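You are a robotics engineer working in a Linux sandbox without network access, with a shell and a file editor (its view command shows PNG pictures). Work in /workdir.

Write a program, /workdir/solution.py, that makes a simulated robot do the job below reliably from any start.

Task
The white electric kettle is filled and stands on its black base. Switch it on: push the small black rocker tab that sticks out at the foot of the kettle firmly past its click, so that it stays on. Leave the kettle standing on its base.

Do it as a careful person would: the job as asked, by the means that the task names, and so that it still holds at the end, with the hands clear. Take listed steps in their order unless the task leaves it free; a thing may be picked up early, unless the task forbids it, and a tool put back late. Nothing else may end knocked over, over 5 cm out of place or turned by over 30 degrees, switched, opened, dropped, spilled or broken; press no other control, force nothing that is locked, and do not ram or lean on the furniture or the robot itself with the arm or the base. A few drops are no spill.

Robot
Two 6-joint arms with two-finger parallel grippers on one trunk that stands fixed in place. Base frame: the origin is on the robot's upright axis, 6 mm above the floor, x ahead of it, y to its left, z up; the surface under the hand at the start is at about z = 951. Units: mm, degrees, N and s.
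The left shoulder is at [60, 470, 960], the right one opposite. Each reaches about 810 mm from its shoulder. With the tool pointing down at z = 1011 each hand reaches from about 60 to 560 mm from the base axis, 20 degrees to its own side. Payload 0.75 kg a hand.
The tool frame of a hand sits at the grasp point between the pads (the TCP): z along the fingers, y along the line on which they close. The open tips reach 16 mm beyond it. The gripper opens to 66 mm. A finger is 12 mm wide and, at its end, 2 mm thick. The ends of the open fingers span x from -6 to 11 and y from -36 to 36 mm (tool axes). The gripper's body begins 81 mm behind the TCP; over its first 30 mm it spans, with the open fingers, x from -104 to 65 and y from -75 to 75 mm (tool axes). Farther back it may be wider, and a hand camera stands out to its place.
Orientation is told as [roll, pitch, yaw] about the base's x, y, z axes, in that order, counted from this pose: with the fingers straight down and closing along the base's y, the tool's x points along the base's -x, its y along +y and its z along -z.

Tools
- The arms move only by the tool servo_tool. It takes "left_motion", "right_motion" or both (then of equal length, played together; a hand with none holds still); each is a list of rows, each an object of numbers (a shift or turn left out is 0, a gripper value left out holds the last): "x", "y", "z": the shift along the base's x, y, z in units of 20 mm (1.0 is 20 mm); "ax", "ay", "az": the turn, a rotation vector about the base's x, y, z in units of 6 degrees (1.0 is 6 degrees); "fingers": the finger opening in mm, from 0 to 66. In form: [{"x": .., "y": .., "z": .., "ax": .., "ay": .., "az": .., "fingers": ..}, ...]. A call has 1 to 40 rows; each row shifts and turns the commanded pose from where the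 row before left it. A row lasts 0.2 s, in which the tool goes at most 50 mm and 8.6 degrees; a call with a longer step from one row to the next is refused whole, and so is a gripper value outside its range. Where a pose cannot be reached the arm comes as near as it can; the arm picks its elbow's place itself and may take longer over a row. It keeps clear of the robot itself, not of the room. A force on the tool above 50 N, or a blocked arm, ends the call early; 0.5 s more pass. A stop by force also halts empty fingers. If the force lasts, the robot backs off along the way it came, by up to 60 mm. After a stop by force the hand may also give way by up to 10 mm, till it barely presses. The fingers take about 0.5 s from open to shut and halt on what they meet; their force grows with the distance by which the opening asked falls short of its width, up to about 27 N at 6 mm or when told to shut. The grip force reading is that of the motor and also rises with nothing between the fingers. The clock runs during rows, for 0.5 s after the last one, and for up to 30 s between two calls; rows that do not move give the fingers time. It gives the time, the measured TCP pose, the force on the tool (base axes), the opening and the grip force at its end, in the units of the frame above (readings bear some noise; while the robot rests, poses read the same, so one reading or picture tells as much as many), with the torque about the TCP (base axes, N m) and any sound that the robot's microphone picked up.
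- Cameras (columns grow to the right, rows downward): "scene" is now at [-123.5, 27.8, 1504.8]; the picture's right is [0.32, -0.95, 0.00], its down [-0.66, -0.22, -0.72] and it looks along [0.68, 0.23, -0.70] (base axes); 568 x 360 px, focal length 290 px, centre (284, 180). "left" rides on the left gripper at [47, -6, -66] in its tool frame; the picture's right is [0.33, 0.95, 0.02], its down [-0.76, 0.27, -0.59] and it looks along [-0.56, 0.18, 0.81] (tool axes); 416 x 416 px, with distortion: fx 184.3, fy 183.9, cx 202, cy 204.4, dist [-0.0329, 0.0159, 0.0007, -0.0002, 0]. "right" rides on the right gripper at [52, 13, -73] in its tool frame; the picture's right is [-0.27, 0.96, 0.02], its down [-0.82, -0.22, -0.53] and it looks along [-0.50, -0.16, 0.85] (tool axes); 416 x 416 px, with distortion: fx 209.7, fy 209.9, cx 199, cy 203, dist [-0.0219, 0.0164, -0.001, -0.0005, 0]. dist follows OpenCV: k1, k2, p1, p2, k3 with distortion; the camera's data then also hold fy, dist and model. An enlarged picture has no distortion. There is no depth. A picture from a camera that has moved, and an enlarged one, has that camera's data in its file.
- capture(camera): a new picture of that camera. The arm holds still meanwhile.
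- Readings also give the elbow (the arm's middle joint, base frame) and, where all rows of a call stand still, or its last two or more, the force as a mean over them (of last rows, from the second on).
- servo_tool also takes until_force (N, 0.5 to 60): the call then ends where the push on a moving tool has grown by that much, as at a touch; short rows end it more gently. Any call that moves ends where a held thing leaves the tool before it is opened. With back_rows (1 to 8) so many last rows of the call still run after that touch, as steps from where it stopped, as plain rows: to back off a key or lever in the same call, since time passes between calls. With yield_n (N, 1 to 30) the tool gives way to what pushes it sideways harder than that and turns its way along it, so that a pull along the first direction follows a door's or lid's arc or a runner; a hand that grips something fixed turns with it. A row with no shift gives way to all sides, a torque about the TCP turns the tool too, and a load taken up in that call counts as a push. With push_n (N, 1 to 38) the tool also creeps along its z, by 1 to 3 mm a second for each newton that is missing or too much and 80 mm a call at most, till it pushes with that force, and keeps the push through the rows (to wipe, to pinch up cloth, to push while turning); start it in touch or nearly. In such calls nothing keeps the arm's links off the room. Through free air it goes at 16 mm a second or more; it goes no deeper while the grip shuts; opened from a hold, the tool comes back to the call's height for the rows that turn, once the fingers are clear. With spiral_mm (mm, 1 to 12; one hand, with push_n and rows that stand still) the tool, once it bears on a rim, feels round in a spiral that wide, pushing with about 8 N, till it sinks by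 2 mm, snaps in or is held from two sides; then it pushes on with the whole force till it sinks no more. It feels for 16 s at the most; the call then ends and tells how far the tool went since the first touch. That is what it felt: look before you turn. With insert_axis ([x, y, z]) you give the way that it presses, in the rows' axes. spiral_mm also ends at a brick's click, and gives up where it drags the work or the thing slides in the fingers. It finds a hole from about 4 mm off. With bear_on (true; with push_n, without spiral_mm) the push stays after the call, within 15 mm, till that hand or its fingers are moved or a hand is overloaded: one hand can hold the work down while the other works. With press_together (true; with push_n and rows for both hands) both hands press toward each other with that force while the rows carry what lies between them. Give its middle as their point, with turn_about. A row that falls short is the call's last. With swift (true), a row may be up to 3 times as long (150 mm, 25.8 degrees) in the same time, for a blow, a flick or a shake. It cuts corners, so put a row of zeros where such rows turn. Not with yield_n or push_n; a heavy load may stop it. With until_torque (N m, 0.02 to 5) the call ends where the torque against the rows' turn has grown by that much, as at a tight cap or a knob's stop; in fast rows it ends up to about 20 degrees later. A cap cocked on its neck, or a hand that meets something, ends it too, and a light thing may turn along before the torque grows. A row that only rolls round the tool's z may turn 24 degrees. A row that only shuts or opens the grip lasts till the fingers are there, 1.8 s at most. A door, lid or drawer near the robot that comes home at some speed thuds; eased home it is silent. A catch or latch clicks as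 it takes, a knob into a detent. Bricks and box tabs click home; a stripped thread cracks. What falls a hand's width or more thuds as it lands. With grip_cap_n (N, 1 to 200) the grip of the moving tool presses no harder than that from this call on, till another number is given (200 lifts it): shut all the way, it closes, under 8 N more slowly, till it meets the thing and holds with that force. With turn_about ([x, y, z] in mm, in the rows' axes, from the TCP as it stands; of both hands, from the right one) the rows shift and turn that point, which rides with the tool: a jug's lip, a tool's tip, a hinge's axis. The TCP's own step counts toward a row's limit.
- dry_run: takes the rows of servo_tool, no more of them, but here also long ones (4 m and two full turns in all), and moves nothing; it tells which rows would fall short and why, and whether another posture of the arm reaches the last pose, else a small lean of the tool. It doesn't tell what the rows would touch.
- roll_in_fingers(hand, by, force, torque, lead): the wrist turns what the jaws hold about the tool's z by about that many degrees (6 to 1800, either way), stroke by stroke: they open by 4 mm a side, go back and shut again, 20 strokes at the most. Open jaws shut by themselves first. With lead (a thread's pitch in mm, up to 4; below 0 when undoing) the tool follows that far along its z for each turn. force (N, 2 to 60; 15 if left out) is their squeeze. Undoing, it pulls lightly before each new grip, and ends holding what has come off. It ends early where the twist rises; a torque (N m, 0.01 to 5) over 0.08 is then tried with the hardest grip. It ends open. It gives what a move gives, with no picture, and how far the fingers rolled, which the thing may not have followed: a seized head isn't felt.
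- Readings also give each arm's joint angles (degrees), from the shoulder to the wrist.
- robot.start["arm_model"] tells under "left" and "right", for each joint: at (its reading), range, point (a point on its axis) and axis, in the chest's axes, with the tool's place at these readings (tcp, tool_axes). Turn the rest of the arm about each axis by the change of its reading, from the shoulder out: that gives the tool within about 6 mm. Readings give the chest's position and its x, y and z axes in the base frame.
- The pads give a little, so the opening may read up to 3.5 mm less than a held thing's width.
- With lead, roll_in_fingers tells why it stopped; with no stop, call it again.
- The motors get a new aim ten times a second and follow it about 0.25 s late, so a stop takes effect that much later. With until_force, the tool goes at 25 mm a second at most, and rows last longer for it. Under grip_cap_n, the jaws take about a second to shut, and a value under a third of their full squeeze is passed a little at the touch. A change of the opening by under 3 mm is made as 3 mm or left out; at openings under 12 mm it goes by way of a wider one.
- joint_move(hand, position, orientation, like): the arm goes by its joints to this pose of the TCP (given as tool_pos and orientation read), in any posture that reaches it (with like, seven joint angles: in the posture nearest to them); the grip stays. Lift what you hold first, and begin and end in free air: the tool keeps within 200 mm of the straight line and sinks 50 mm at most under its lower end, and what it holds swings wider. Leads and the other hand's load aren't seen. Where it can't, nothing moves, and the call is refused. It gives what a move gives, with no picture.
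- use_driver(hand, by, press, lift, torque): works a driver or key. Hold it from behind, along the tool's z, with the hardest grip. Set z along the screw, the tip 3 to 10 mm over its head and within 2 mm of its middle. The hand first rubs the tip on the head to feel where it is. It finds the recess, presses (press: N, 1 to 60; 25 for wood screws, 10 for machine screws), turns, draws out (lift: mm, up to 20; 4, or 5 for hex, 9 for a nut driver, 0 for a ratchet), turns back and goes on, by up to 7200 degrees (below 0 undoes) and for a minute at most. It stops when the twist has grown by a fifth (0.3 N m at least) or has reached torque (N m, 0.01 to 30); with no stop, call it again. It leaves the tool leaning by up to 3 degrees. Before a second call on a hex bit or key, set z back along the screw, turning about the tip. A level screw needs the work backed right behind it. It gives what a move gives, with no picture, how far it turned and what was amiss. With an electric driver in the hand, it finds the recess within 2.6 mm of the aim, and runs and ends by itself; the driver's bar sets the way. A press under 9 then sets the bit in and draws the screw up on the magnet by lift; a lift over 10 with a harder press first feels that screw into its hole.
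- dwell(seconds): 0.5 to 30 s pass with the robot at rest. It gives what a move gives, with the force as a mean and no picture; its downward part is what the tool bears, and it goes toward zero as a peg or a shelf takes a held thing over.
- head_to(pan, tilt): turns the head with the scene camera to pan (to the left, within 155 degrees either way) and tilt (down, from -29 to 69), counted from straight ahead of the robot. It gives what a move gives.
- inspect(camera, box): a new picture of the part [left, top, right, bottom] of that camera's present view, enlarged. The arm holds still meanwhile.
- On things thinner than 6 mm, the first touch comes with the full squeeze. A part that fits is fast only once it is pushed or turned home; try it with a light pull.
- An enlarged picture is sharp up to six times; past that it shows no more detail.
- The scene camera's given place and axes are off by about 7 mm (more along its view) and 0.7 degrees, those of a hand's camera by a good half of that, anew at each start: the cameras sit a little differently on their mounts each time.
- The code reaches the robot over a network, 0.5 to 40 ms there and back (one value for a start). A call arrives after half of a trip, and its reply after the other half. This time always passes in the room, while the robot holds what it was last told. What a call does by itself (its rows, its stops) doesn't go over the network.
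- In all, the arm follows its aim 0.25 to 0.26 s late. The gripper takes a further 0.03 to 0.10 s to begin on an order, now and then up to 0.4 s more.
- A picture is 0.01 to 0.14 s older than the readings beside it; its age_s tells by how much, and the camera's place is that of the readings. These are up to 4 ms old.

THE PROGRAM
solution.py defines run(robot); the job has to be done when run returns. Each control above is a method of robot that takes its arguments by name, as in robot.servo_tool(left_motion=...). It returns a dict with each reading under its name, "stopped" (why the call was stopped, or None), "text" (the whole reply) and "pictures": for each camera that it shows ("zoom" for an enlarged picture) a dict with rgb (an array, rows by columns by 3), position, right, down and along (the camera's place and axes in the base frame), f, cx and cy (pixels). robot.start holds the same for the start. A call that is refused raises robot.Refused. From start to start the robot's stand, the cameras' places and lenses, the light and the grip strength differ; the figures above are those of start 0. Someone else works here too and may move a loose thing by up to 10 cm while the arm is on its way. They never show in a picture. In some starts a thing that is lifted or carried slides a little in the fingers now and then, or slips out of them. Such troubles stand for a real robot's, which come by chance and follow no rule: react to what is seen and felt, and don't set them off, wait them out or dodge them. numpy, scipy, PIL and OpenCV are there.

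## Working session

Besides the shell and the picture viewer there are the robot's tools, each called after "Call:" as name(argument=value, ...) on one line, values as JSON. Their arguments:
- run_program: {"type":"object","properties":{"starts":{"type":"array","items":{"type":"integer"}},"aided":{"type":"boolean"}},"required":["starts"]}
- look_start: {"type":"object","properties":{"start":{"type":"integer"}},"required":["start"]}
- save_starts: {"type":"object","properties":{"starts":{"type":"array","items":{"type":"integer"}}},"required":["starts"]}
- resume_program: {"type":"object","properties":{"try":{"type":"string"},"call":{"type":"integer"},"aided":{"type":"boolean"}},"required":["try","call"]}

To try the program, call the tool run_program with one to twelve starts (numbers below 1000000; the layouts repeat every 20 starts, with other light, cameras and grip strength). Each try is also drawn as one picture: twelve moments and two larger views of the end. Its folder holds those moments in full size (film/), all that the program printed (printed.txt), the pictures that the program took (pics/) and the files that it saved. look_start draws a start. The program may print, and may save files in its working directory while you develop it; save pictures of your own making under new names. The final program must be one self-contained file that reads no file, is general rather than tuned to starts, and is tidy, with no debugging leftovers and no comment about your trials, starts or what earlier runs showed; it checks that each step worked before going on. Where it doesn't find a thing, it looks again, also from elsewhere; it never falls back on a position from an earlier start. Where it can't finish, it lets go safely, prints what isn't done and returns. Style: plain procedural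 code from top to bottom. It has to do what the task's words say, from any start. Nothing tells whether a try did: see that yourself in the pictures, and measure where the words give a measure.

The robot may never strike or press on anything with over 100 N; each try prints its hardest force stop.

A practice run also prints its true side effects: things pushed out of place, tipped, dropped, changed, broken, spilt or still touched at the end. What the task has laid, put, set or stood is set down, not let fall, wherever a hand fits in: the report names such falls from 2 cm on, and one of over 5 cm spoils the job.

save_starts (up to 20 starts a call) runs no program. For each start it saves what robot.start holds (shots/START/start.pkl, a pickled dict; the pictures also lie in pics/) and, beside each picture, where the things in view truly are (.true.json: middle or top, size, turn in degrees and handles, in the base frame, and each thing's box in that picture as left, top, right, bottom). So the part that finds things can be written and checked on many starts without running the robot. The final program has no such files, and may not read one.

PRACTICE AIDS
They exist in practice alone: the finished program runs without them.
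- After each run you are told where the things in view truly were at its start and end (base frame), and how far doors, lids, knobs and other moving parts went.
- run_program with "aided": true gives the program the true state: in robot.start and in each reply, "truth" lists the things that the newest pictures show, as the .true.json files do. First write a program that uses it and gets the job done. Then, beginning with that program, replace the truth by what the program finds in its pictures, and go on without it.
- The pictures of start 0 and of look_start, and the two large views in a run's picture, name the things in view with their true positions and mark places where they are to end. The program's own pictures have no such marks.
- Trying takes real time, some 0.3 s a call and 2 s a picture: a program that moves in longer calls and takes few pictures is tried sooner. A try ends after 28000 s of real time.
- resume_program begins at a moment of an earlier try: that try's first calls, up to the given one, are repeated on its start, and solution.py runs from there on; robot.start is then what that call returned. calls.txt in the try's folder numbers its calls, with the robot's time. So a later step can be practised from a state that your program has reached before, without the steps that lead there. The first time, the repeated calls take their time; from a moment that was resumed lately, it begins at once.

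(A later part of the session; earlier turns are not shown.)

```bash
cd /workdir && md5sum solution.py dev/main.py && cat solution.py
```

```text
f7acd0e3487d436776ae9e46092bdfed  solution.py
f7acd0e3487d436776ae9e46092bdfed  dev/main.py
"""Switch the electric kettle on by pressing down the tab at its foot.

An edge model of the kettle is fitted in the head camera's picture, and then in the
pictures of one hand as it comes closer. The shut fingertips are steered over the tab,
press it down past its click and withdraw. Where the tab resists a light push, the other
hand steadies the kettle for a firm one. The lamp in the tab tells that it stayed on.

Lengths are in mm and angles in degrees. A pose is a pair (position, axes as columns).
"""
import cv2
import numpy as np
from numpy.lib.stride_tricks import sliding_window_view
from scipy.spatial.transform import Rotation

UP = np.array([0.0, 0.0, 1.0])
FINGERS_DOWN = np.diag([-1.0, 1.0, -1.0])
SIDES = {"left": 1, "right": -1}

# The kettle's frame: origin under the middle of the base, x out along the tab, z up.
# These are the measures of a kettle of size 1; its true size is found by the cameras.
BASE_RADIUS, BASE_HEIGHT = 90.0, 19.5
FOOT_RADIUS, FOOT_HEIGHT = 78.8, 31.0
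LID_RADIUS, LID_HEIGHT = 58.9, 210.5
GAUGE_ANGLE = -42.0
GAUGE = np.array([[76.8, -12.3, 48.9], [76.8, 12.3, 48.9], [65, 12.3, 158.9], [65, -12.3, 158.9]])
HANDLE_ANGLE, HANDLE_RADIUS = 60.0, 11.0
HANDLE = np.array([[80, 0, 51.5], [128.1, 0, 64], [120, 0, 197.7], [68, 0, 192]])
HANDLE_BENDS = (28.4, 36.0)
TAB_INNER, TAB_OUTER, TAB_HEIGHT, TAB_ROUNDING = 94.8, 125.6, 35.6, 3.2
TAB_HALF_WIDTH, STEM_HALF_WIDTH = 13.4, 5.1
LAMP_POINT = np.array([110.0, 0.0, 30.0])

# The tool's frame: the lowest corner of the shut, leaning fingers, and one finger's
# shape with y counted from its pad.
FINGERTIP = np.array([8.7, 0.0, 16.0])
FINGER_EDGE = np.array([[-14, 3.5, -20], [-1.1, 0, 16], [8.7, 0, 16], [8.7, 2, 16],
                        [13.4, 14.8, -10]])
FINGER_SECTIONS = [(16, -1, 9, 2), (-12, -12, 14, 16), (-22, -15, 20, 34), (-55, -27, 25, 45)]
OPEN, SHUT = 66, 0

# A goal is a point for the fingertip on the kettle, with the side from which the hand comes
# and its lean from straight down. On its way in, the hand looks from stations (behind and
# above the point), tipped down by a further nod to keep the kettle in view.
TAB = {"point": np.array([117.0, 0.0, TAB_HEIGHT + TAB_ROUNDING]), "side": 0, "lean": 48,
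       "stations": ((200, 150), (85, 75), (25, 42)), "nod": 0}
TOP = {"point": np.array([15.0, -41.5, 218.0]), "side": -70, "lean": 88,
       "stations": ((230, 0), (140, -30)), "nod": 36}

HOVER = 20.0            # height over the tab at which the fingertips are lined up
AIM_TOLERANCE = 3.0     # how far off they may be there
CLICK_DEPTH = 7.0       # fingertips that are not this deep at the click push on a little
SHOULDER_SLACK = 30.0   # how far the aim goes back before the tool follows
MIN_MATCH = 0.6         # share of a model's edges that a picture has to show
MOST_AWKWARD = 130.0    # cost of a pose beyond which the arm doesn't try it

# The soft arm bears down with about 1 N for every 3 mm that its aim lies too low (push).
# A light press can't tilt the kettle; a firm one can, so it may not sink as deep. Under load
# the fingertips creep toward the tab's hinge; on a steadied kettle a pull draws them out.
LIGHT_PRESS = {"push": 45.0, "depth": 15.0, "pull": 0.0}
FIRM_PRESS = {"push": 120.0, "depth": 8.0, "pull": 0.0}
STEADIED_PRESS = {"push": 110.0, "depth": 15.0, "pull": 0.5}
STEADYING_PUSH = 25.0
NO_CLICK = "the tab did not click"


# ---------------------------------------------------------------- geometry

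def unit(vectors):
    return vectors / np.linalg.norm(vectors, axis=-1, keepdims=True)


def rotation(vector):
    return Rotation.from_rotvec(vector, degrees=True).as_matrix()


def rotation_vector(matrix):
    return Rotation.from_matrix(matrix).as_rotvec(degrees=True)


def azimuth(vector):
    return np.degrees(np.arctan2(vector[1], vector[0]))


def level(vector):
    return vector * [1, 1, 0]


def project(picture, points):
    """Pixels at which the picture shows points of the base frame."""
    axes = np.array([picture["right"], picture["down"], picture["along"]])
    local = (points - picture["position"]) @ axes.T
    depth = np.maximum(local[..., 2], 1.0)
    x, y = local[..., 0] / depth, local[..., 1] / depth
    k1, k2, p1, p2, k3 = picture.get("dist", np.zeros(5))
    r2 = np.minimum(x * x + y * y, 3.0)
    gain = 1 + r2 * (k1 + r2 * (k2 + r2 * k3))
    u = x * gain + 2 * p1 * x * y + p2 * (r2 + 2 * x * x)
    v = y * gain + 2 * p2 * x * y + p1 * (r2 + 2 * y * y)
    return np.stack([picture["cx"] + picture["f"] * u,
                     picture["cy"] + picture.get("fy", picture["f"]) * v], axis=-1)


def ray(picture, pixel):
    x, y = (pixel - np.array([picture["cx"], picture["cy"]])) / picture["f"]
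    return unit(picture["along"] + x * picture["right"] + y * picture["down"])


def eye_in(picture, pose):
    """The camera's place in the frame of a thing with this pose."""
    return (picture["position"] - pose[0]) @ pose[1]


# ---------------------------------------------------------------- edge models
# An outline is an array of (point, tangent) pairs. Seen from the camera, the darker
# side of the edge lies to the left of the tangent.

def line(start, end, count):
    start, end = np.array(start, float), np.array(end, float)
    share = (np.arange(count)[:, None] + 0.7) / (count + 0.4)
    return np.stack([start + share * (end - start), np.tile(unit(end - start), (count, 1))], 1)


def arc(radius, height, first, last, count):
    angle = np.radians(np.linspace(first, last, count))
    outward = np.stack([np.cos(angle), np.sin(angle), np.zeros(count)], axis=1)
    tangents = np.sign(last - first) * np.cross(UP, outward)
    return np.stack([radius * outward + height * UP, tangents], axis=1)


def rod(axis, radius, eye):
    """One flank of a round rod along the given axis, as seen from the eye."""
    points, tangents = axis[:, 0], axis[:, 1]
    return np.stack([points + radius * unit(np.cross(tangents, eye - points)), tangents], axis=1)


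def sight_at_height(outline, eye, height):
    """Where the lines of sight through an outline's points cross a level plane."""
    points = outline[:, 0]
    rise = np.maximum(eye[2] - points[:, 2], 1.0)
    return (points + (eye - points) * ((height - points[:, 2]) / rise)[:, None])[:, :2]


def handle_outline(eye):
    way = unit(np.diff(HANDLE, axis=0))
    lower, upper = HANDLE_BENDS
    parts = [line(HANDLE[0], HANDLE[1] - lower * way[0], 3),
             line(HANDLE[1] + lower * way[1], HANDLE[2] - upper * way[1], 9),
             line(HANDLE[2] + upper * way[2], HANDLE[3], 4)]
    t = np.linspace(0.1, 0.9, 5)[:, None]
    for i, bend in enumerate(HANDLE_BENDS):
        points = HANDLE[i + 1] + bend * (way[i + 1] * t ** 2 - way[i] * (1 - t) ** 2)
        parts.append(np.stack([points, unit(way[i] * (1 - t) + way[i + 1] * t)], axis=1))
    axis = np.vstack(parts) @ rotation(HANDLE_ANGLE * UP).T
    return rod(np.vstack([axis, axis * [[1], [-1]]]), HANDLE_RADIUS, eye)


def body_outline(eye):
    """Base, black foot, lid, water gauge and handle, less what the tab hides."""
    facing, distance = azimuth(eye), max(np.hypot(*eye[:2]), TAB_OUTER)
    base, foot, lid = np.degrees(np.arccos(
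        np.array([BASE_RADIUS, FOOT_RADIUS, LID_RADIUS]) / distance))
    left, right = arc(BASE_RADIUS, 2, facing - base, facing + base, 2)[:, 0]
    wall = (BASE_HEIGHT - 4) * UP
    gauge = GAUGE @ rotation(GAUGE_ANGLE * UP).T
    outline = np.vstack([
        arc(BASE_RADIUS, 0, facing - base + 6, facing + base - 6, 40),
        line(right, right + wall, 5),
        line(left + wall, left, 5),
        arc(BASE_RADIUS, BASE_HEIGHT, facing + base + 3, facing + base + 23, 4),
        arc(BASE_RADIUS, BASE_HEIGHT, facing - base - 23, facing - base - 3, 4),
        arc(FOOT_RADIUS, FOOT_HEIGHT, facing + foot - 9, facing - foot + 9, 44),
        arc(LID_RADIUS, LID_HEIGHT, max(facing - lid + 12, -70), facing + lid - 12, 22),
        *[line(gauge[i - 1], gauge[i], count) for i, count in enumerate((16, 5, 16, 5))],
        handle_outline(eye)])
    x, y = sight_at_height(outline, eye, TAB_HEIGHT).T
    half_width = np.where(x > TAB_INNER - 12, TAB_HALF_WIDTH, STEM_HALF_WIDTH) + 3
    hidden = ((outline[:, 0, 2] < TAB_HEIGHT) & (np.abs(y) < half_width)
              & (x > FOOT_RADIUS - 9) & (x < TAB_OUTER + 10))
    return outline[~hidden]


def tab_outline(eye):
    """The tab and its stem, which look lighter than the foot and the base behind them."""
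    root, stem = FOOT_RADIUS + 1, STEM_HALF_WIDTH - TAB_ROUNDING
    inner, outer = TAB_INNER + TAB_ROUNDING, TAB_OUTER - TAB_ROUNDING
    side, neck = TAB_HALF_WIDTH - TAB_ROUNDING, STEM_HALF_WIDTH + 1.5
    edges = [((root + 8, stem), (root, stem), 3), ((root, -stem), (root + 8, -stem), 3),
             ((inner, -neck), (inner, -side), 2), ((inner, -side), (outer, -side), 6),
             ((outer, -side), (outer, side), 6), ((outer, side), (inner, side), 6),
             ((inner, side), (inner, neck), 2)]
    axis = np.vstack([line((*a, TAB_HEIGHT), (*b, TAB_HEIGHT), count) for a, b, count in edges])
    joint = np.array([FOOT_RADIUS - 0.7, STEM_HALF_WIDTH - 1, TAB_HEIGHT + TAB_ROUNDING])
    outline = np.vstack([rod(axis, TAB_ROUNDING, eye), line(joint, joint * [1, -1, 1], 4)])
    at_foot, at_rim, at_ground = (np.hypot(*sight_at_height(outline, eye, height).T)
                                  for height in (FOOT_HEIGHT, BASE_HEIGHT, 0))
    outline[(at_foot > FOOT_RADIUS) & (np.minimum(at_rim, at_ground) < BASE_RADIUS), 1] *= -1
    return outline


def kettle_outline(eye):
    return np.vstack([body_outline(eye), tab_outline(eye)])


def fingers_outline(_eye):
    """The ends of the two open fingers."""
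    corners = FINGER_EDGE + [0, OPEN / 2, 0]
    finger = np.vstack([line(corners[i + 1], corners[i], count)
                        for i, count in enumerate((12, 6, 1, 12))])
    return np.vstack([finger, finger * [[1, -1, 1], [-1, 1, -1]]])


# ---------------------------------------------------------------- fitting to pictures

def brightness(picture, blur):
    return cv2.GaussianBlur(np.sqrt(picture["rgb"].astype(np.float32).mean(axis=2)), (0, 0), blur)


def visible_edges(picture, model, pose):
    """The model's points that are in sight, their pixels and their dark-to-light normals."""
    outline = model(eye_in(picture, pose))
    placed = outline @ pose[1].T
    pixels = project(picture, pose[0] + placed[:, 0])
    normals = unit(project(picture, pose[0] + placed.sum(axis=1)) - pixels)[:, ::-1] * [-1, 1]
    limit = np.array(picture["rgb"].shape[1::-1]) - 4
    seen = ((pixels > 3) & (pixels < limit)).all(axis=1)
    if "covered" in picture:
        columns, rows = np.clip(pixels, 0, limit).astype(int).T
        seen &= picture["covered"][rows, columns] == 0
    return outline[seen, 0], pixels[seen], normals[seen]


def nearest_edges(image, pixels, normals, reach):
    """How far along each normal the picture has an edge, and how strong (0: none)."""
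    steps = np.arange(-reach - 1, reach + 1.1, 0.5)
    grid = (pixels[:, None] + steps[:, None] * normals[:, None]).astype(np.float32)
    profile = cv2.remap(image, grid, None, cv2.INTER_LINEAR, borderMode=cv2.BORDER_REPLICATE)
    slope = profile[:, 2:] - profile[:, :-2]
    before, here, after, steps = slope[:, :-2], slope[:, 1:-1], slope[:, 2:], steps[2:-2]
    peaks = np.where((here > before) & (here >= after) & (here > 0.12), here, 0)
    best = np.arange(len(pixels)), np.argmax(peaks * np.exp(-1.5 * (steps / reach) ** 2), axis=1)
    fine = 0.25 * (before - after)[best] / np.minimum((before - 2 * here + after)[best], -1e-6)
    return np.where(peaks[best] > 0, steps[best[1]] + fine, 0), peaks[best]


def search(picture, model, guesses, radius, blur):
    """Slide each guessed pose over the picture; give the shifted poses, the best first."""
    image = brightness(picture, blur)
    slopes = np.array(np.gradient(image)[::-1])
    slopes /= np.hypot(*slopes) + 0.4 / blur
    padded = np.pad(slopes, ((0, 0), (radius, radius), (radius, radius)))
    windows = sliding_window_view(padded, (2 * radius + 1,) * 2, axis=(1, 2))
    found = []
    for pose in guesses:
        _, pixels, normals = visible_edges(picture, model, pose)
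        if len(pixels) < 40:
            continue
        columns, rows = np.round(pixels).astype(int).T
        scores = np.einsum("cn,cnyx->yx", normals.T.astype(np.float32), windows[:, rows, columns])
        shift = np.array(np.unravel_index(scores.argmax(), scores.shape))[::-1] - radius
        middle = pixels.mean(axis=0)
        turn = rotation(np.degrees(np.cross(ray(picture, middle), ray(picture, middle + shift))))
        position = picture["position"] + turn @ (pose[0] - picture["position"])
        found.append((scores.max() / np.sqrt(len(pixels)), (position, turn @ pose[1])))
    return [pose for _, pose in sorted(found, key=lambda item: -item[0])]


def refine(picture, model, pose, expected_axes, leeway, reach):
    """Pull a pose onto the picture's edges, with axes within about leeway of those expected."""
    image = brightness(picture, 0.7)
    for span in np.round(np.geomspace(reach, 2, 12)):
        points, pixels, normals = visible_edges(picture, model, pose)
        if len(points) < 20:
            break
        offsets, strengths = nearest_edges(image, pixels, normals, span)
        weights = np.minimum(strengths, 1) / (1 + (3 * offsets / span) ** 2)
        arms = points @ pose[1].T
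        nudges = [*np.eye(3), *[np.radians(np.cross(axis, arms)) for axis in np.eye(3)]]
        moved = np.array([project(picture, pose[0] + arms + 0.1 * nudge) for nudge in nudges])
        jacobian = ((moved - pixels) * normals).sum(axis=2) / 0.1
        stiffness = np.repeat([1e-3, leeway ** -2], 3)
        pull = np.r_[0, 0, 0, rotation_vector(expected_axes @ pose[1].T)]
        step = np.linalg.solve((jacobian * weights) @ jacobian.T + np.diag(stiffness),
                               (jacobian * weights) @ offsets + stiffness * pull)
        pose = pose[0] + step[:3], rotation(step[3:]) @ pose[1]
    return pose


def match(picture, model, pose):
    """The share of the model's visible points that lie on an edge of the picture."""
    _, pixels, normals = visible_edges(picture, model, pose)
    if len(pixels) < 15:
        return 0.0
    offsets, strengths = nearest_edges(brightness(picture, 0.7), pixels, normals, 3)
    return float(np.mean((strengths > 0) & (np.abs(offsets) < 1.3)))


def best_fit(picture, model, poses, expected_axes, leeway, reach):
    """The pose that matches best once refined, or None where none matches well."""
    poses = [refine(picture, model, pose, expected_axes, leeway, reach) for pose in poses]
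    matches = [match(picture, model, pose) for pose in poses]
    return poses[np.argmax(matches)] if max(matches, default=0) >= MIN_MATCH else None


def lamp_is_lit(picture, pose):
    """Whether the tab shows a bright spot with a blue glow round it."""
< truncated lines 309-420 >
...obot, arm, [{"fingers": opening}] * 3)
    return abs(arm["opening"] - opening) <= 2


def held_up(reply):
    return bool(reply["stopped"]) or "out of reach" in reply["text"]


def move(robot, arm, position, axes, step):
    """Take the commanded pose straight to the given one, by at most step a row.
    A stop leaves both arms commanded to where they stand."""
    shift, turn = position - arm["aim"][0], rotation_vector(axes @ arm["aim"][1].T)
    count = min(39, int(max(np.linalg.norm(shift) / step, np.linalg.norm(turn) / 5)) + 1)
    values = np.r_[shift / 20, turn / 6] / count
    row = dict(zip(("x", "y", "z", "ax", "ay", "az"), values.tolist()))
    reply = play(robot, arm, [row] * count + [{}])
    arm["aim"] = arm["pose"] if held_up(reply) else (position, axes)
    if reply["stopped"]:
        arm["other"]["aim"] = read_pose(reply, arm["other"]["hand"])
    return reply


def advance(robot, arm, tip, step):
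    """Reach forward with the fingertip to a point; say whether the arm got there.
    While the joints keep their direction, the tool trails its aim by a steady amount."""
    position = tip - arm["axes"] @ FINGERTIP
    reply = move(robot, arm, position + arm["trail"], arm["axes"], step)
    arm["trail"] = arm["aim"][0] - arm["pose"][0]
    return not held_up(reply) and np.linalg.norm(arm["pose"][0] - position) < 1.5 * SHOULDER_SLACK


def shoulder_axis(arm, pose):
    wrist = pose[0] - arm["links"][2] * pose[1][:, 2]
    return unit(np.cross(UP, wrist - arm["shoulder"]))


def lower(robot, arm, distance, step, shift=0.0):
    """Lower the tool (below 0: raise it) by the shoulder alone, so that the slack of the
    other joints doesn't send it sideways."""
    position, axes = arm["aim"]
    lever = position - arm["shoulder"]
    turn = rotation(np.degrees(distance / np.hypot(*lever[:2])) * shoulder_axis(arm, arm["aim"]))
    return move(robot, arm, arm["shoulder"] + turn @ lever + shift, turn @ axes, step)


def push_of(arm):
    """How far above its aim the tool is held by what it rests on."""
    return max(0, (arm["pose"][0] + arm["trail"] - arm["aim"][0])[2])


def draw_back(robot, arm, distance):
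    """Lift the hand clear of the kettle, then draw it back the way it points."""
    lower(robot, arm, -(push_of(arm) + SHOULDER_SLACK + 25), 10)
    position, axes = arm["aim"]
    move(robot, arm, position - distance * axes[:, 2], axes, 20)


def park(robot, arm):
    """Put the hand up at its own side, out of the head's view."""
    position = np.array([260.0, 330.0 * SIDES[arm["hand"]], 1190.0])
    move(robot, arm, position, FINGERS_DOWN, 30)


def withdraw(robot, arm, kettle):
    if np.linalg.norm(level(fingertip(arm) - kettle["place"])) < 240:
        draw_back(robot, arm, 170)
    park(robot, arm)


def strain(arm, pose):
    """A cost for poses that stretch the arm out, or straighten its wrist on the way there."""
    upper, fore, hand = arm["links"]
    pointing = pose[1][:, 2]
    wrist = pose[0] - hand * pointing - arm["shoulder"]
    reach = np.linalg.norm(wrist)
    sag = np.arccos(min(1, (reach ** 2 + fore ** 2 - upper ** 2) / (2 * reach * fore)))
    downward = np.degrees(np.arcsin(wrist[2] / reach) - sag - np.arcsin(pointing[2]))
    sideways = np.degrees(np.arcsin(pointing @ shoulder_axis(arm, pose)))
    least_bend = np.hypot(sideways, max(0, downward - 10))
    return max(0, 12 - least_bend) ** 2 / 2 + max(0, reach + 35 - upper - fore) ** 2 / 8


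def choose_lean(arm, kettle, goal):
    """How awkward the goal is (over 100: hardly in reach), and the tool's axes for it.
    The hand leans so that its body clears both the kettle and the counter."""
    tip = goal_point(kettle, goal) + HOVER * UP
    options = []
    for lean in range(goal["lean"] - 4, goal["lean"] + 9, 2):
        for swing in range(-50, 21, 5):
            heading = azimuth(-kettle["axes"][:, 0]) + goal["side"] + swing
            axes = arm["skew"] @ rotation(heading * UP) @ rotation([0, -lean, 0]) @ FINGERS_DOWN
            cost = ((lean - goal["lean"]) / 2) ** 2 + (swing / 7) ** 2
            options.append((cost + strain(arm, (tip - axes @ FINGERTIP, axes)), axes))
    return min(options, key=lambda option: option[0])


def station(arm, kettle, goal, behind, above):
    return goal_point(kettle, goal) - behind * unit(level(arm["axes"][:, 2])) + above * UP


def hover_point(arm, kettle, goal, height):
    """The point at this height from which the shoulder lowers the fingertip onto the goal."""
    target = goal_point(kettle, goal)
    way = np.cross(shoulder_axis(arm, arm["pose"]), target + height / 2 * UP - arm["shoulder"])
    return target + height * way / way[2]


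# ---------------------------------------------------------------- the hand's camera

def calibrate_camera(robot, arm):
    """Correct the camera's place on the hand by where it sees the open fingertips."""
    picture = robot.capture(camera=arm["hand"])["pictures"][arm["hand"]]
    position, axes = arm["pose"]
    guesses = [(position + depth * picture["along"], axes) for depth in range(-18, 19, 2)]
    poses = search(picture, fingers_outline, guesses, 32, 1.5)[:4]
    pose = best_fit(picture, fingers_outline, poses, axes, 0.2, 5)
    if pose is None:
        return False
    arm["mount"] = (position + axes @ FINGERTIP - pose[0] - pose[1] @ FINGERTIP) @ axes
    return True


def hand_picture(robot, arm):
    """A picture with the camera's place corrected and a mask of what the fingers cover."""
    picture = dict(robot.capture(camera=arm["hand"])["pictures"][arm["hand"]])
    position, axes = arm["pose"]
    picture["position"] = picture["position"] + axes @ arm["mount"]
    covered = np.zeros(picture["rgb"].shape[:2], np.uint8)
    for side in (1, -1):
        for pair in zip(FINGER_SECTIONS, FINGER_SECTIONS[1:]):
            corners = [(x, side * (y + arm["opening"] / 2), z)
                       for z, back, front, width in pair for x in (back, front) for y in (0, width)]
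            pixels = np.clip(project(picture, position + corners @ axes.T), -5000, 5000)
            cv2.fillConvexPoly(covered, cv2.convexHull(pixels.astype(np.int32)), 1)
    picture["covered"] = cv2.dilate(covered, np.ones((9, 9), np.uint8))
    return picture


def expected_pose(picture, arm, kettle, place, size):
    """The pose of the model in which this hand's camera should see such a kettle."""
    offset = arm["skew"] @ (place - picture["position"]) / size
    return picture["position"] + offset, arm["skew"] @ kettle["axes"]


def true_camera(picture, arm):
    """The camera's place, with the error of the wrist's reading undone about the fingertip."""
    return fingertip(arm) + (picture["position"] - fingertip(arm)) @ arm["skew"]


def fingertip(arm):
    return arm["pose"][0] + arm["pose"][1] @ FINGERTIP


def measure_kettle(robot, arm, kettle):
    """Get the kettle's size and place from the head's view and a first one of the hand."""
    picture = hand_picture(robot, arm)
    guesses = []
    for size in np.arange(0.82, 1.19, 0.02):
        position, axes = expected_pose(picture, arm, kettle, place_for_size(kettle, size), size)
        sight = unit(position - picture["position"])
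        guesses += [(position, rotation(roll * sight) @ axes) for roll in (-7, -3.5, 0, 3.5, 7)]
    poses = search(picture, kettle_outline, guesses, 55, 1.5)[:4]
    pose = best_fit(picture, kettle_outline, poses, kettle["axes"], 4.0, 5)
    if pose is None:
        return False
    arm["skew"] = pose[1] @ kettle["axes"].T
    baseline = kettle["head"] - true_camera(picture, arm)
    seen = kettle["axes"] @ (kettle["head_eye"] - eye_in(picture, pose))
    size = baseline @ seen / (seen @ seen)
    if np.linalg.norm(baseline - size * seen) > 35 or not 0.8 < size < 1.2:
        return False
    kettle["size"] = size
    kettle["place"] = true_camera(picture, arm) - size * kettle["axes"] @ eye_in(picture, pose)
    return True


def track_kettle(robot, arm, kettle, part):
    """Bring the kettle's place up to date; False where it, or this part of it, isn't seen."""
    for _ in range(2):
        picture = hand_picture(robot, arm)
        position, axes = expected_pose(picture, arm, kettle, kettle["place"], kettle["size"])
        guesses = [(position + share * (position - picture["position"]), axes)
                   for share in np.linspace(-0.08, 0.08, 5)]
        poses = search(picture, kettle_outline, guesses, 25, 1.5)[:2] + [(position, axes)]
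        pose = best_fit(picture, kettle_outline, poses, axes, 0.7, 5)
        if pose is not None and match(picture, part, pose) > 0.35:
            arm["skew"] = pose[1] @ kettle["axes"].T
            sight = kettle["size"] * kettle["axes"] @ eye_in(picture, pose)
            kettle["place"] = true_camera(picture, arm) - sight
            return True
    return False


# ---------------------------------------------------------------- the job
# The steps give what went amiss, or None.

def approach(robot, arm, kettle, goal):
    """Go from station to station with the kettle in sight, and shut the fingers."""
    if not set_fingers(robot, arm, OPEN):
        return "the fingers did not open"
    calibrated = calibrate_camera(robot, arm)
    first, *others = goal["stations"]
    nod = rotation([0, goal["nod"], 0])
    arm["axes"] = choose_lean(arm, kettle, goal)[1] @ nod
    if not advance(robot, arm, station(arm, kettle, goal, *first), 30):
        return "the arm was held up on its way"
    if not (calibrated or calibrate_camera(robot, arm)):
        return "the hand's camera did not see the fingertips"
    if not measure_kettle(robot, arm, kettle):
        return "the kettle is not where the head saw it"
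    awkwardness, axes = choose_lean(arm, kettle, goal)
    if awkwardness > MOST_AWKWARD:
        return "the kettle is out of the arm's reach"
    arm["axes"] = axes @ nod
    for behind, above in others:
        if not advance(robot, arm, station(arm, kettle, goal, behind, above), 12):
            return "the arm was held up on its way"
        if not track_kettle(robot, arm, kettle, body_outline):
            return "the hand's camera lost sight of the kettle"
    arm["axes"] = axes
    return None if set_fingers(robot, arm, SHUT) else "the fingers did not shut"


def steady_kettle(robot, arm, kettle):
    """From the last station, rest the fingers on the kettle's top, so that it can't tilt."""
    if not (advance(robot, arm, station(arm, kettle, TOP, 80, 45), 10)
            and advance(robot, arm, hover_point(arm, kettle, TOP, 45), 10)):
        return "the arm was held up on its way"
    while push_of(arm) < STEADYING_PUSH:
        reply = lower(robot, arm, 10, 4)
        if held_up(reply) or (goal_point(kettle, TOP) - fingertip(arm))[2] > 30:
            return "the fingers did not come to rest on the kettle"
    return None


def line_up(robot, arm, kettle):
    """From the last station, bring the fingertips right over the tab."""
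    arrived = advance(robot, arm, hover_point(arm, kettle, TAB, HOVER), 6)
    for correction in range(6):
        if not (arrived and track_kettle(robot, arm, kettle, tab_outline)):
            break
        height = (fingertip(arm) - goal_point(kettle, TAB))[2]
        miss = hover_point(arm, kettle, TAB, height) - fingertip(arm)
        outward = np.cross(shoulder_axis(arm, arm["pose"]), UP)
        beyond = max(0, -miss @ outward)
        shift = miss + beyond * outward
        if beyond > AIM_TOLERANCE + 1:
            # Drawing in a little would let the hand sink through the shoulder's slack.
            draw_back(robot, arm, 70)
            arrived = (advance(robot, arm, station(arm, kettle, TAB, *TAB["stations"][-1]), 8)
                       and advance(robot, arm, hover_point(arm, kettle, TAB, HOVER), 6))
        elif np.linalg.norm(shift) > AIM_TOLERANCE + correction / 2:
            arrived = advance(robot, arm, arm["pose"][0] + arm["axes"] @ FINGERTIP + shift, 3)
        else:
            return None
    return "the fingertips could not be brought over the tab"


def press_tab(robot, arm, kettle, press):
    """Bear on the tab a little harder at each step till it clicks, then ease off."""
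    target, outward = goal_point(kettle, TAB), kettle["axes"][:, 0]
    reply = lower(robot, arm, max(fingertip(arm)[2] - target[2] - 6, 0), 4)
    height = arm["aim"][0][2]
    while "click" not in reply["text"]:
        miss = target - fingertip(arm)
        if held_up(reply) or miss[2] > press["depth"] or height - arm["aim"][0][2] > press["push"]:
            break
        reply = lower(robot, arm, 3, 2, press["pull"] * outward if miss @ outward > 5 else 0.0)
    clicked = "click" in reply["text"]
    if clicked and fingertip(arm)[2] > target[2] - CLICK_DEPTH:
        lower(robot, arm, 4, 2)
    lower(robot, arm, min(arm["aim"][0][2] - height, 0), 5)
    return None if clicked else NO_CLICK


def switch_on(robot, arm, kettle, press):
    """One go at the tab, which ends with the hand put away."""
    amiss = (approach(robot, arm, kettle, TAB) or line_up(robot, arm, kettle)
             or press_tab(robot, arm, kettle, press))
    withdraw(robot, arm, kettle)
    return amiss


def switch_on_steadied(robot, left, right, kettle):
    """A firm go by the right hand, while the left one steadies the side with no handle."""
    amiss = (approach(robot, left, kettle, TOP) or steady_kettle(robot, left, kettle)
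             or switch_on(robot, right, kettle, STEADIED_PRESS))
    withdraw(robot, left, kettle)
    return amiss


def run(robot):
    arms = left, right = [describe_arm(robot.start, hand) for hand in SIDES]
    left["other"], right["other"] = right, left
    for arm in arms:
        if abs(arm["pose"][0][1]) < 300:
            park(robot, arm)

    size, press, steadied_goes = 1.0, LIGHT_PRESS, 0
    kettle = find_kettle(robot)
    for _ in range(6):
        if kettle is None or kettle["lit"]:
            break
        kettle.update(size=size, place=place_for_size(kettle, size))
        try:
            if press is FIRM_PRESS and steadied_goes < 2:
                steadied_goes += 1
                amiss = switch_on_steadied(robot, left, right, kettle)
            else:
                arm = min(arms, key=lambda candidate: choose_lean(candidate, kettle, TAB)[0])
                amiss = switch_on(robot, arm, kettle, press)
        except robot.Refused as refusal:
            amiss = f"a move was refused ({refusal})"
            withdraw(robot, right, kettle)
            withdraw(robot, left, kettle)
        if amiss:
            print(f"Looking again, since {amiss}.")
        if amiss == NO_CLICK:
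            press = FIRM_PRESS
        size = kettle["size"]
        kettle = find_kettle(robot)

    if kettle is None:
        print("Not done: the kettle is not seen standing on its base.")
    elif kettle["lit"]:
        print("The kettle is on: its lamp is lit and it stands on its base.")
    else:
        print("Not done: the kettle's lamp is not lit.")
```

Call:
run_program(starts=[11,14,17])

```text
start 11: the program ran to its end; ended at 137 s after 99 calls; force stops 0; side effects: none; picture: runs/024_start11/film.png
truly, at the start (base frame, mm): kettle switch middle [571.0, -54.0, 1002.0], turned to 0.0 degrees (shut 0.0, open 14.0); dish brush middle [326.0, -623.0, 983.0], turned -116.0 degrees; food waste caddy lid middle [710.0, -372.0, 1176.0], turned to -0.0 degrees (shut 0.0, open 108.0); food waste caddy middle [711.0, -372.0, 1065.0], turned -128.0 degrees; tea towel middle [405.0, -82.0, 964.0], its own corners [[277.0, -255.0, 962.0], [282.0, -254.0, 964.0], [281.0, -247.0, 965.0], [281.0, -241.0, 968.0]], 26% lying open
truly, at the end (base frame, mm): kettle switch middle [573.0, -52.0, 992.0], turned to 14.0 degrees (shut 0.0, open 14.0); tea towel middle [405.0, -82.0, 964.0], its own corners [[277.0, -255.0, 962.0], [282.0, -254.0, 964.0], [281.0, -247.0, 965.0], [281.0, -241.0, 968.0]], 26% lying open; dish brush middle [326.0, -623.0, 983.0], turned -116.0 degrees
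truly, parts that move: kettle switch turns from 0 (shut) to 14 (open) degrees: 0 at the start, 0 to 14 on the way, 14 at the end; food waste caddy lid turns from 0 (shut) to 108 (open) degrees: -0 at the start, -0 to -0 on the way, -0 at the end; kettle lid turns from 0 (shut) to 82 (open) degrees: -0 at the start, -0 to -0 on the way, -0 at the end; wall cupboard light button slides from 0 (shut) to 2 (open) mm: -0 at the start, -0 to -0 on the way, -0 at the end; food waste caddy handle turns from -94 (shut) to 94 (open) degrees: -94 at the start, -94 to -94 on the way, -94 at the end
Looking again, since the tab did not click.
The kettle is on: its lamp is lit and it stands on its base.

start 14: the program ran to its end; ended at 140 s after 99 calls; force stops 0; side effects: none; picture: runs/024_start14/film.png
truly, at the start (base frame, mm): kettle switch middle [495.0, 65.0, 907.0], turned to 0.0 degrees (shut 0.0, open 14.0); tea towel middle [351.0, 17.0, 874.0], its own corners [[261.0, -154.0, 872.0], [266.0, -152.0, 874.0], [264.0, -146.0, 875.0], [263.0, -141.0, 877.0]], 26% lying open; kettle lid middle [581.0, 125.0, 1077.0], turned to -0.0 degrees (shut 0.0, open 82.0); kettle middle [584.0, 99.0, 980.0], turned -83.0 degrees; food waste caddy lid middle [631.0, -175.0, 1066.0], turned to -0.0 degrees (shut 0.0, open 108.0); kettle base middle [580.0, 129.0, 882.0], turned -83.0 degrees; food waste caddy middle [631.0, -174.0, 965.0], turned -40.0 degrees; food waste caddy handle middle [686.0, -109.0, 1024.0], turned to -94.0 degrees (shut -94.0, open 94.0)
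truly, at the end (base frame, mm): kettle switch middle [496.0, 65.0, 898.0], turned to 14.0 degrees (shut 0.0, open 14.0); dish brush middle [344.0, -506.0, 890.0], turned -93.0 degrees; kettle lid middle [582.0, 125.0, 1077.0], turned to -0.0 degrees (shut 0.0, open 82.0); food waste caddy lid middle [631.0, -175.0, 1066.0], turned to -0.0 degrees (shut 0.0, open 108.0)
truly, parts that move: kettle switch turns from 0 (shut) to 14 (open) degrees: 0 at the start, 0 to 14 on the way, 14 at the end; kettle lid turns from 0 (shut) to 82 (open) degrees: -0 at the start, -0 to -0 on the way, -0 at the end; food waste caddy lid turns from 0 (shut) to 108 (open) degrees: -0 at the start, -0 to -0 on the way, -0 at the end; food waste caddy handle turns from -94 (shut) to 94 (open) degrees: -94 at the start, -94 to -94 on the way, -94 at the end; wall cupboard light button slides from 0 (shut) to 2 (open) mm: -0 at the start, -0 to -0 on the way, -0 at the end
Looking again, since the tab did not click.
The kettle is on: its lamp is lit and it stands on its base.

start 17: the program ran to its end; ended at 136 s after 96 calls; force stops 0; side effects: none; picture: runs/024_start17/film.png
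truly, at the start (base frame, mm): kettle switch middle [578.0, 46.0, 1019.0], turned to 0.0 degrees (shut 0.0, open 14.0); dish brush middle [308.0, -533.0, 1001.0], turned -84.0 degrees
truly, at the end (base frame, mm): kettle switch middle [580.0, 47.0, 1009.0], turned to 14.0 degrees (shut 0.0, open 14.0); dish brush middle [308.0, -533.0, 1001.0], turned -84.0 degrees; tea towel middle [412.0, 14.0, 981.0], its own corners [[287.0, -163.0, 979.0], [292.0, -162.0, 981.0], [291.0, -154.0, 982.0], [291.0, -149.0, 985.0]], 26% lying open
truly, parts that move: kettle switch turns from 0 (shut) to 14 (open) degrees: 0 at the start, 0 to 14 on the way, 14 at the end; kettle lid turns from 0 (shut) to 82 (open) degrees: -0 at the start, -0 to -0 on the way, -0 at the end; food waste caddy lid turns from 0 (shut) to 108 (open) degrees: -0 at the start, -0 to -0 on the way, -0 at the end; food waste caddy handle turns from -94 (shut) to 94 (open) degrees: -94 at the start, -94 to -94 on the way, -94 at the end; wall cupboard light button slides from 0 (shut) to 2 (open) mm: -0 at the start, -0 to -0 on the way, -0 at the end
Looking again, since the tab did not click.
The kettle is on: its lamp is lit and it stands on its base.
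```

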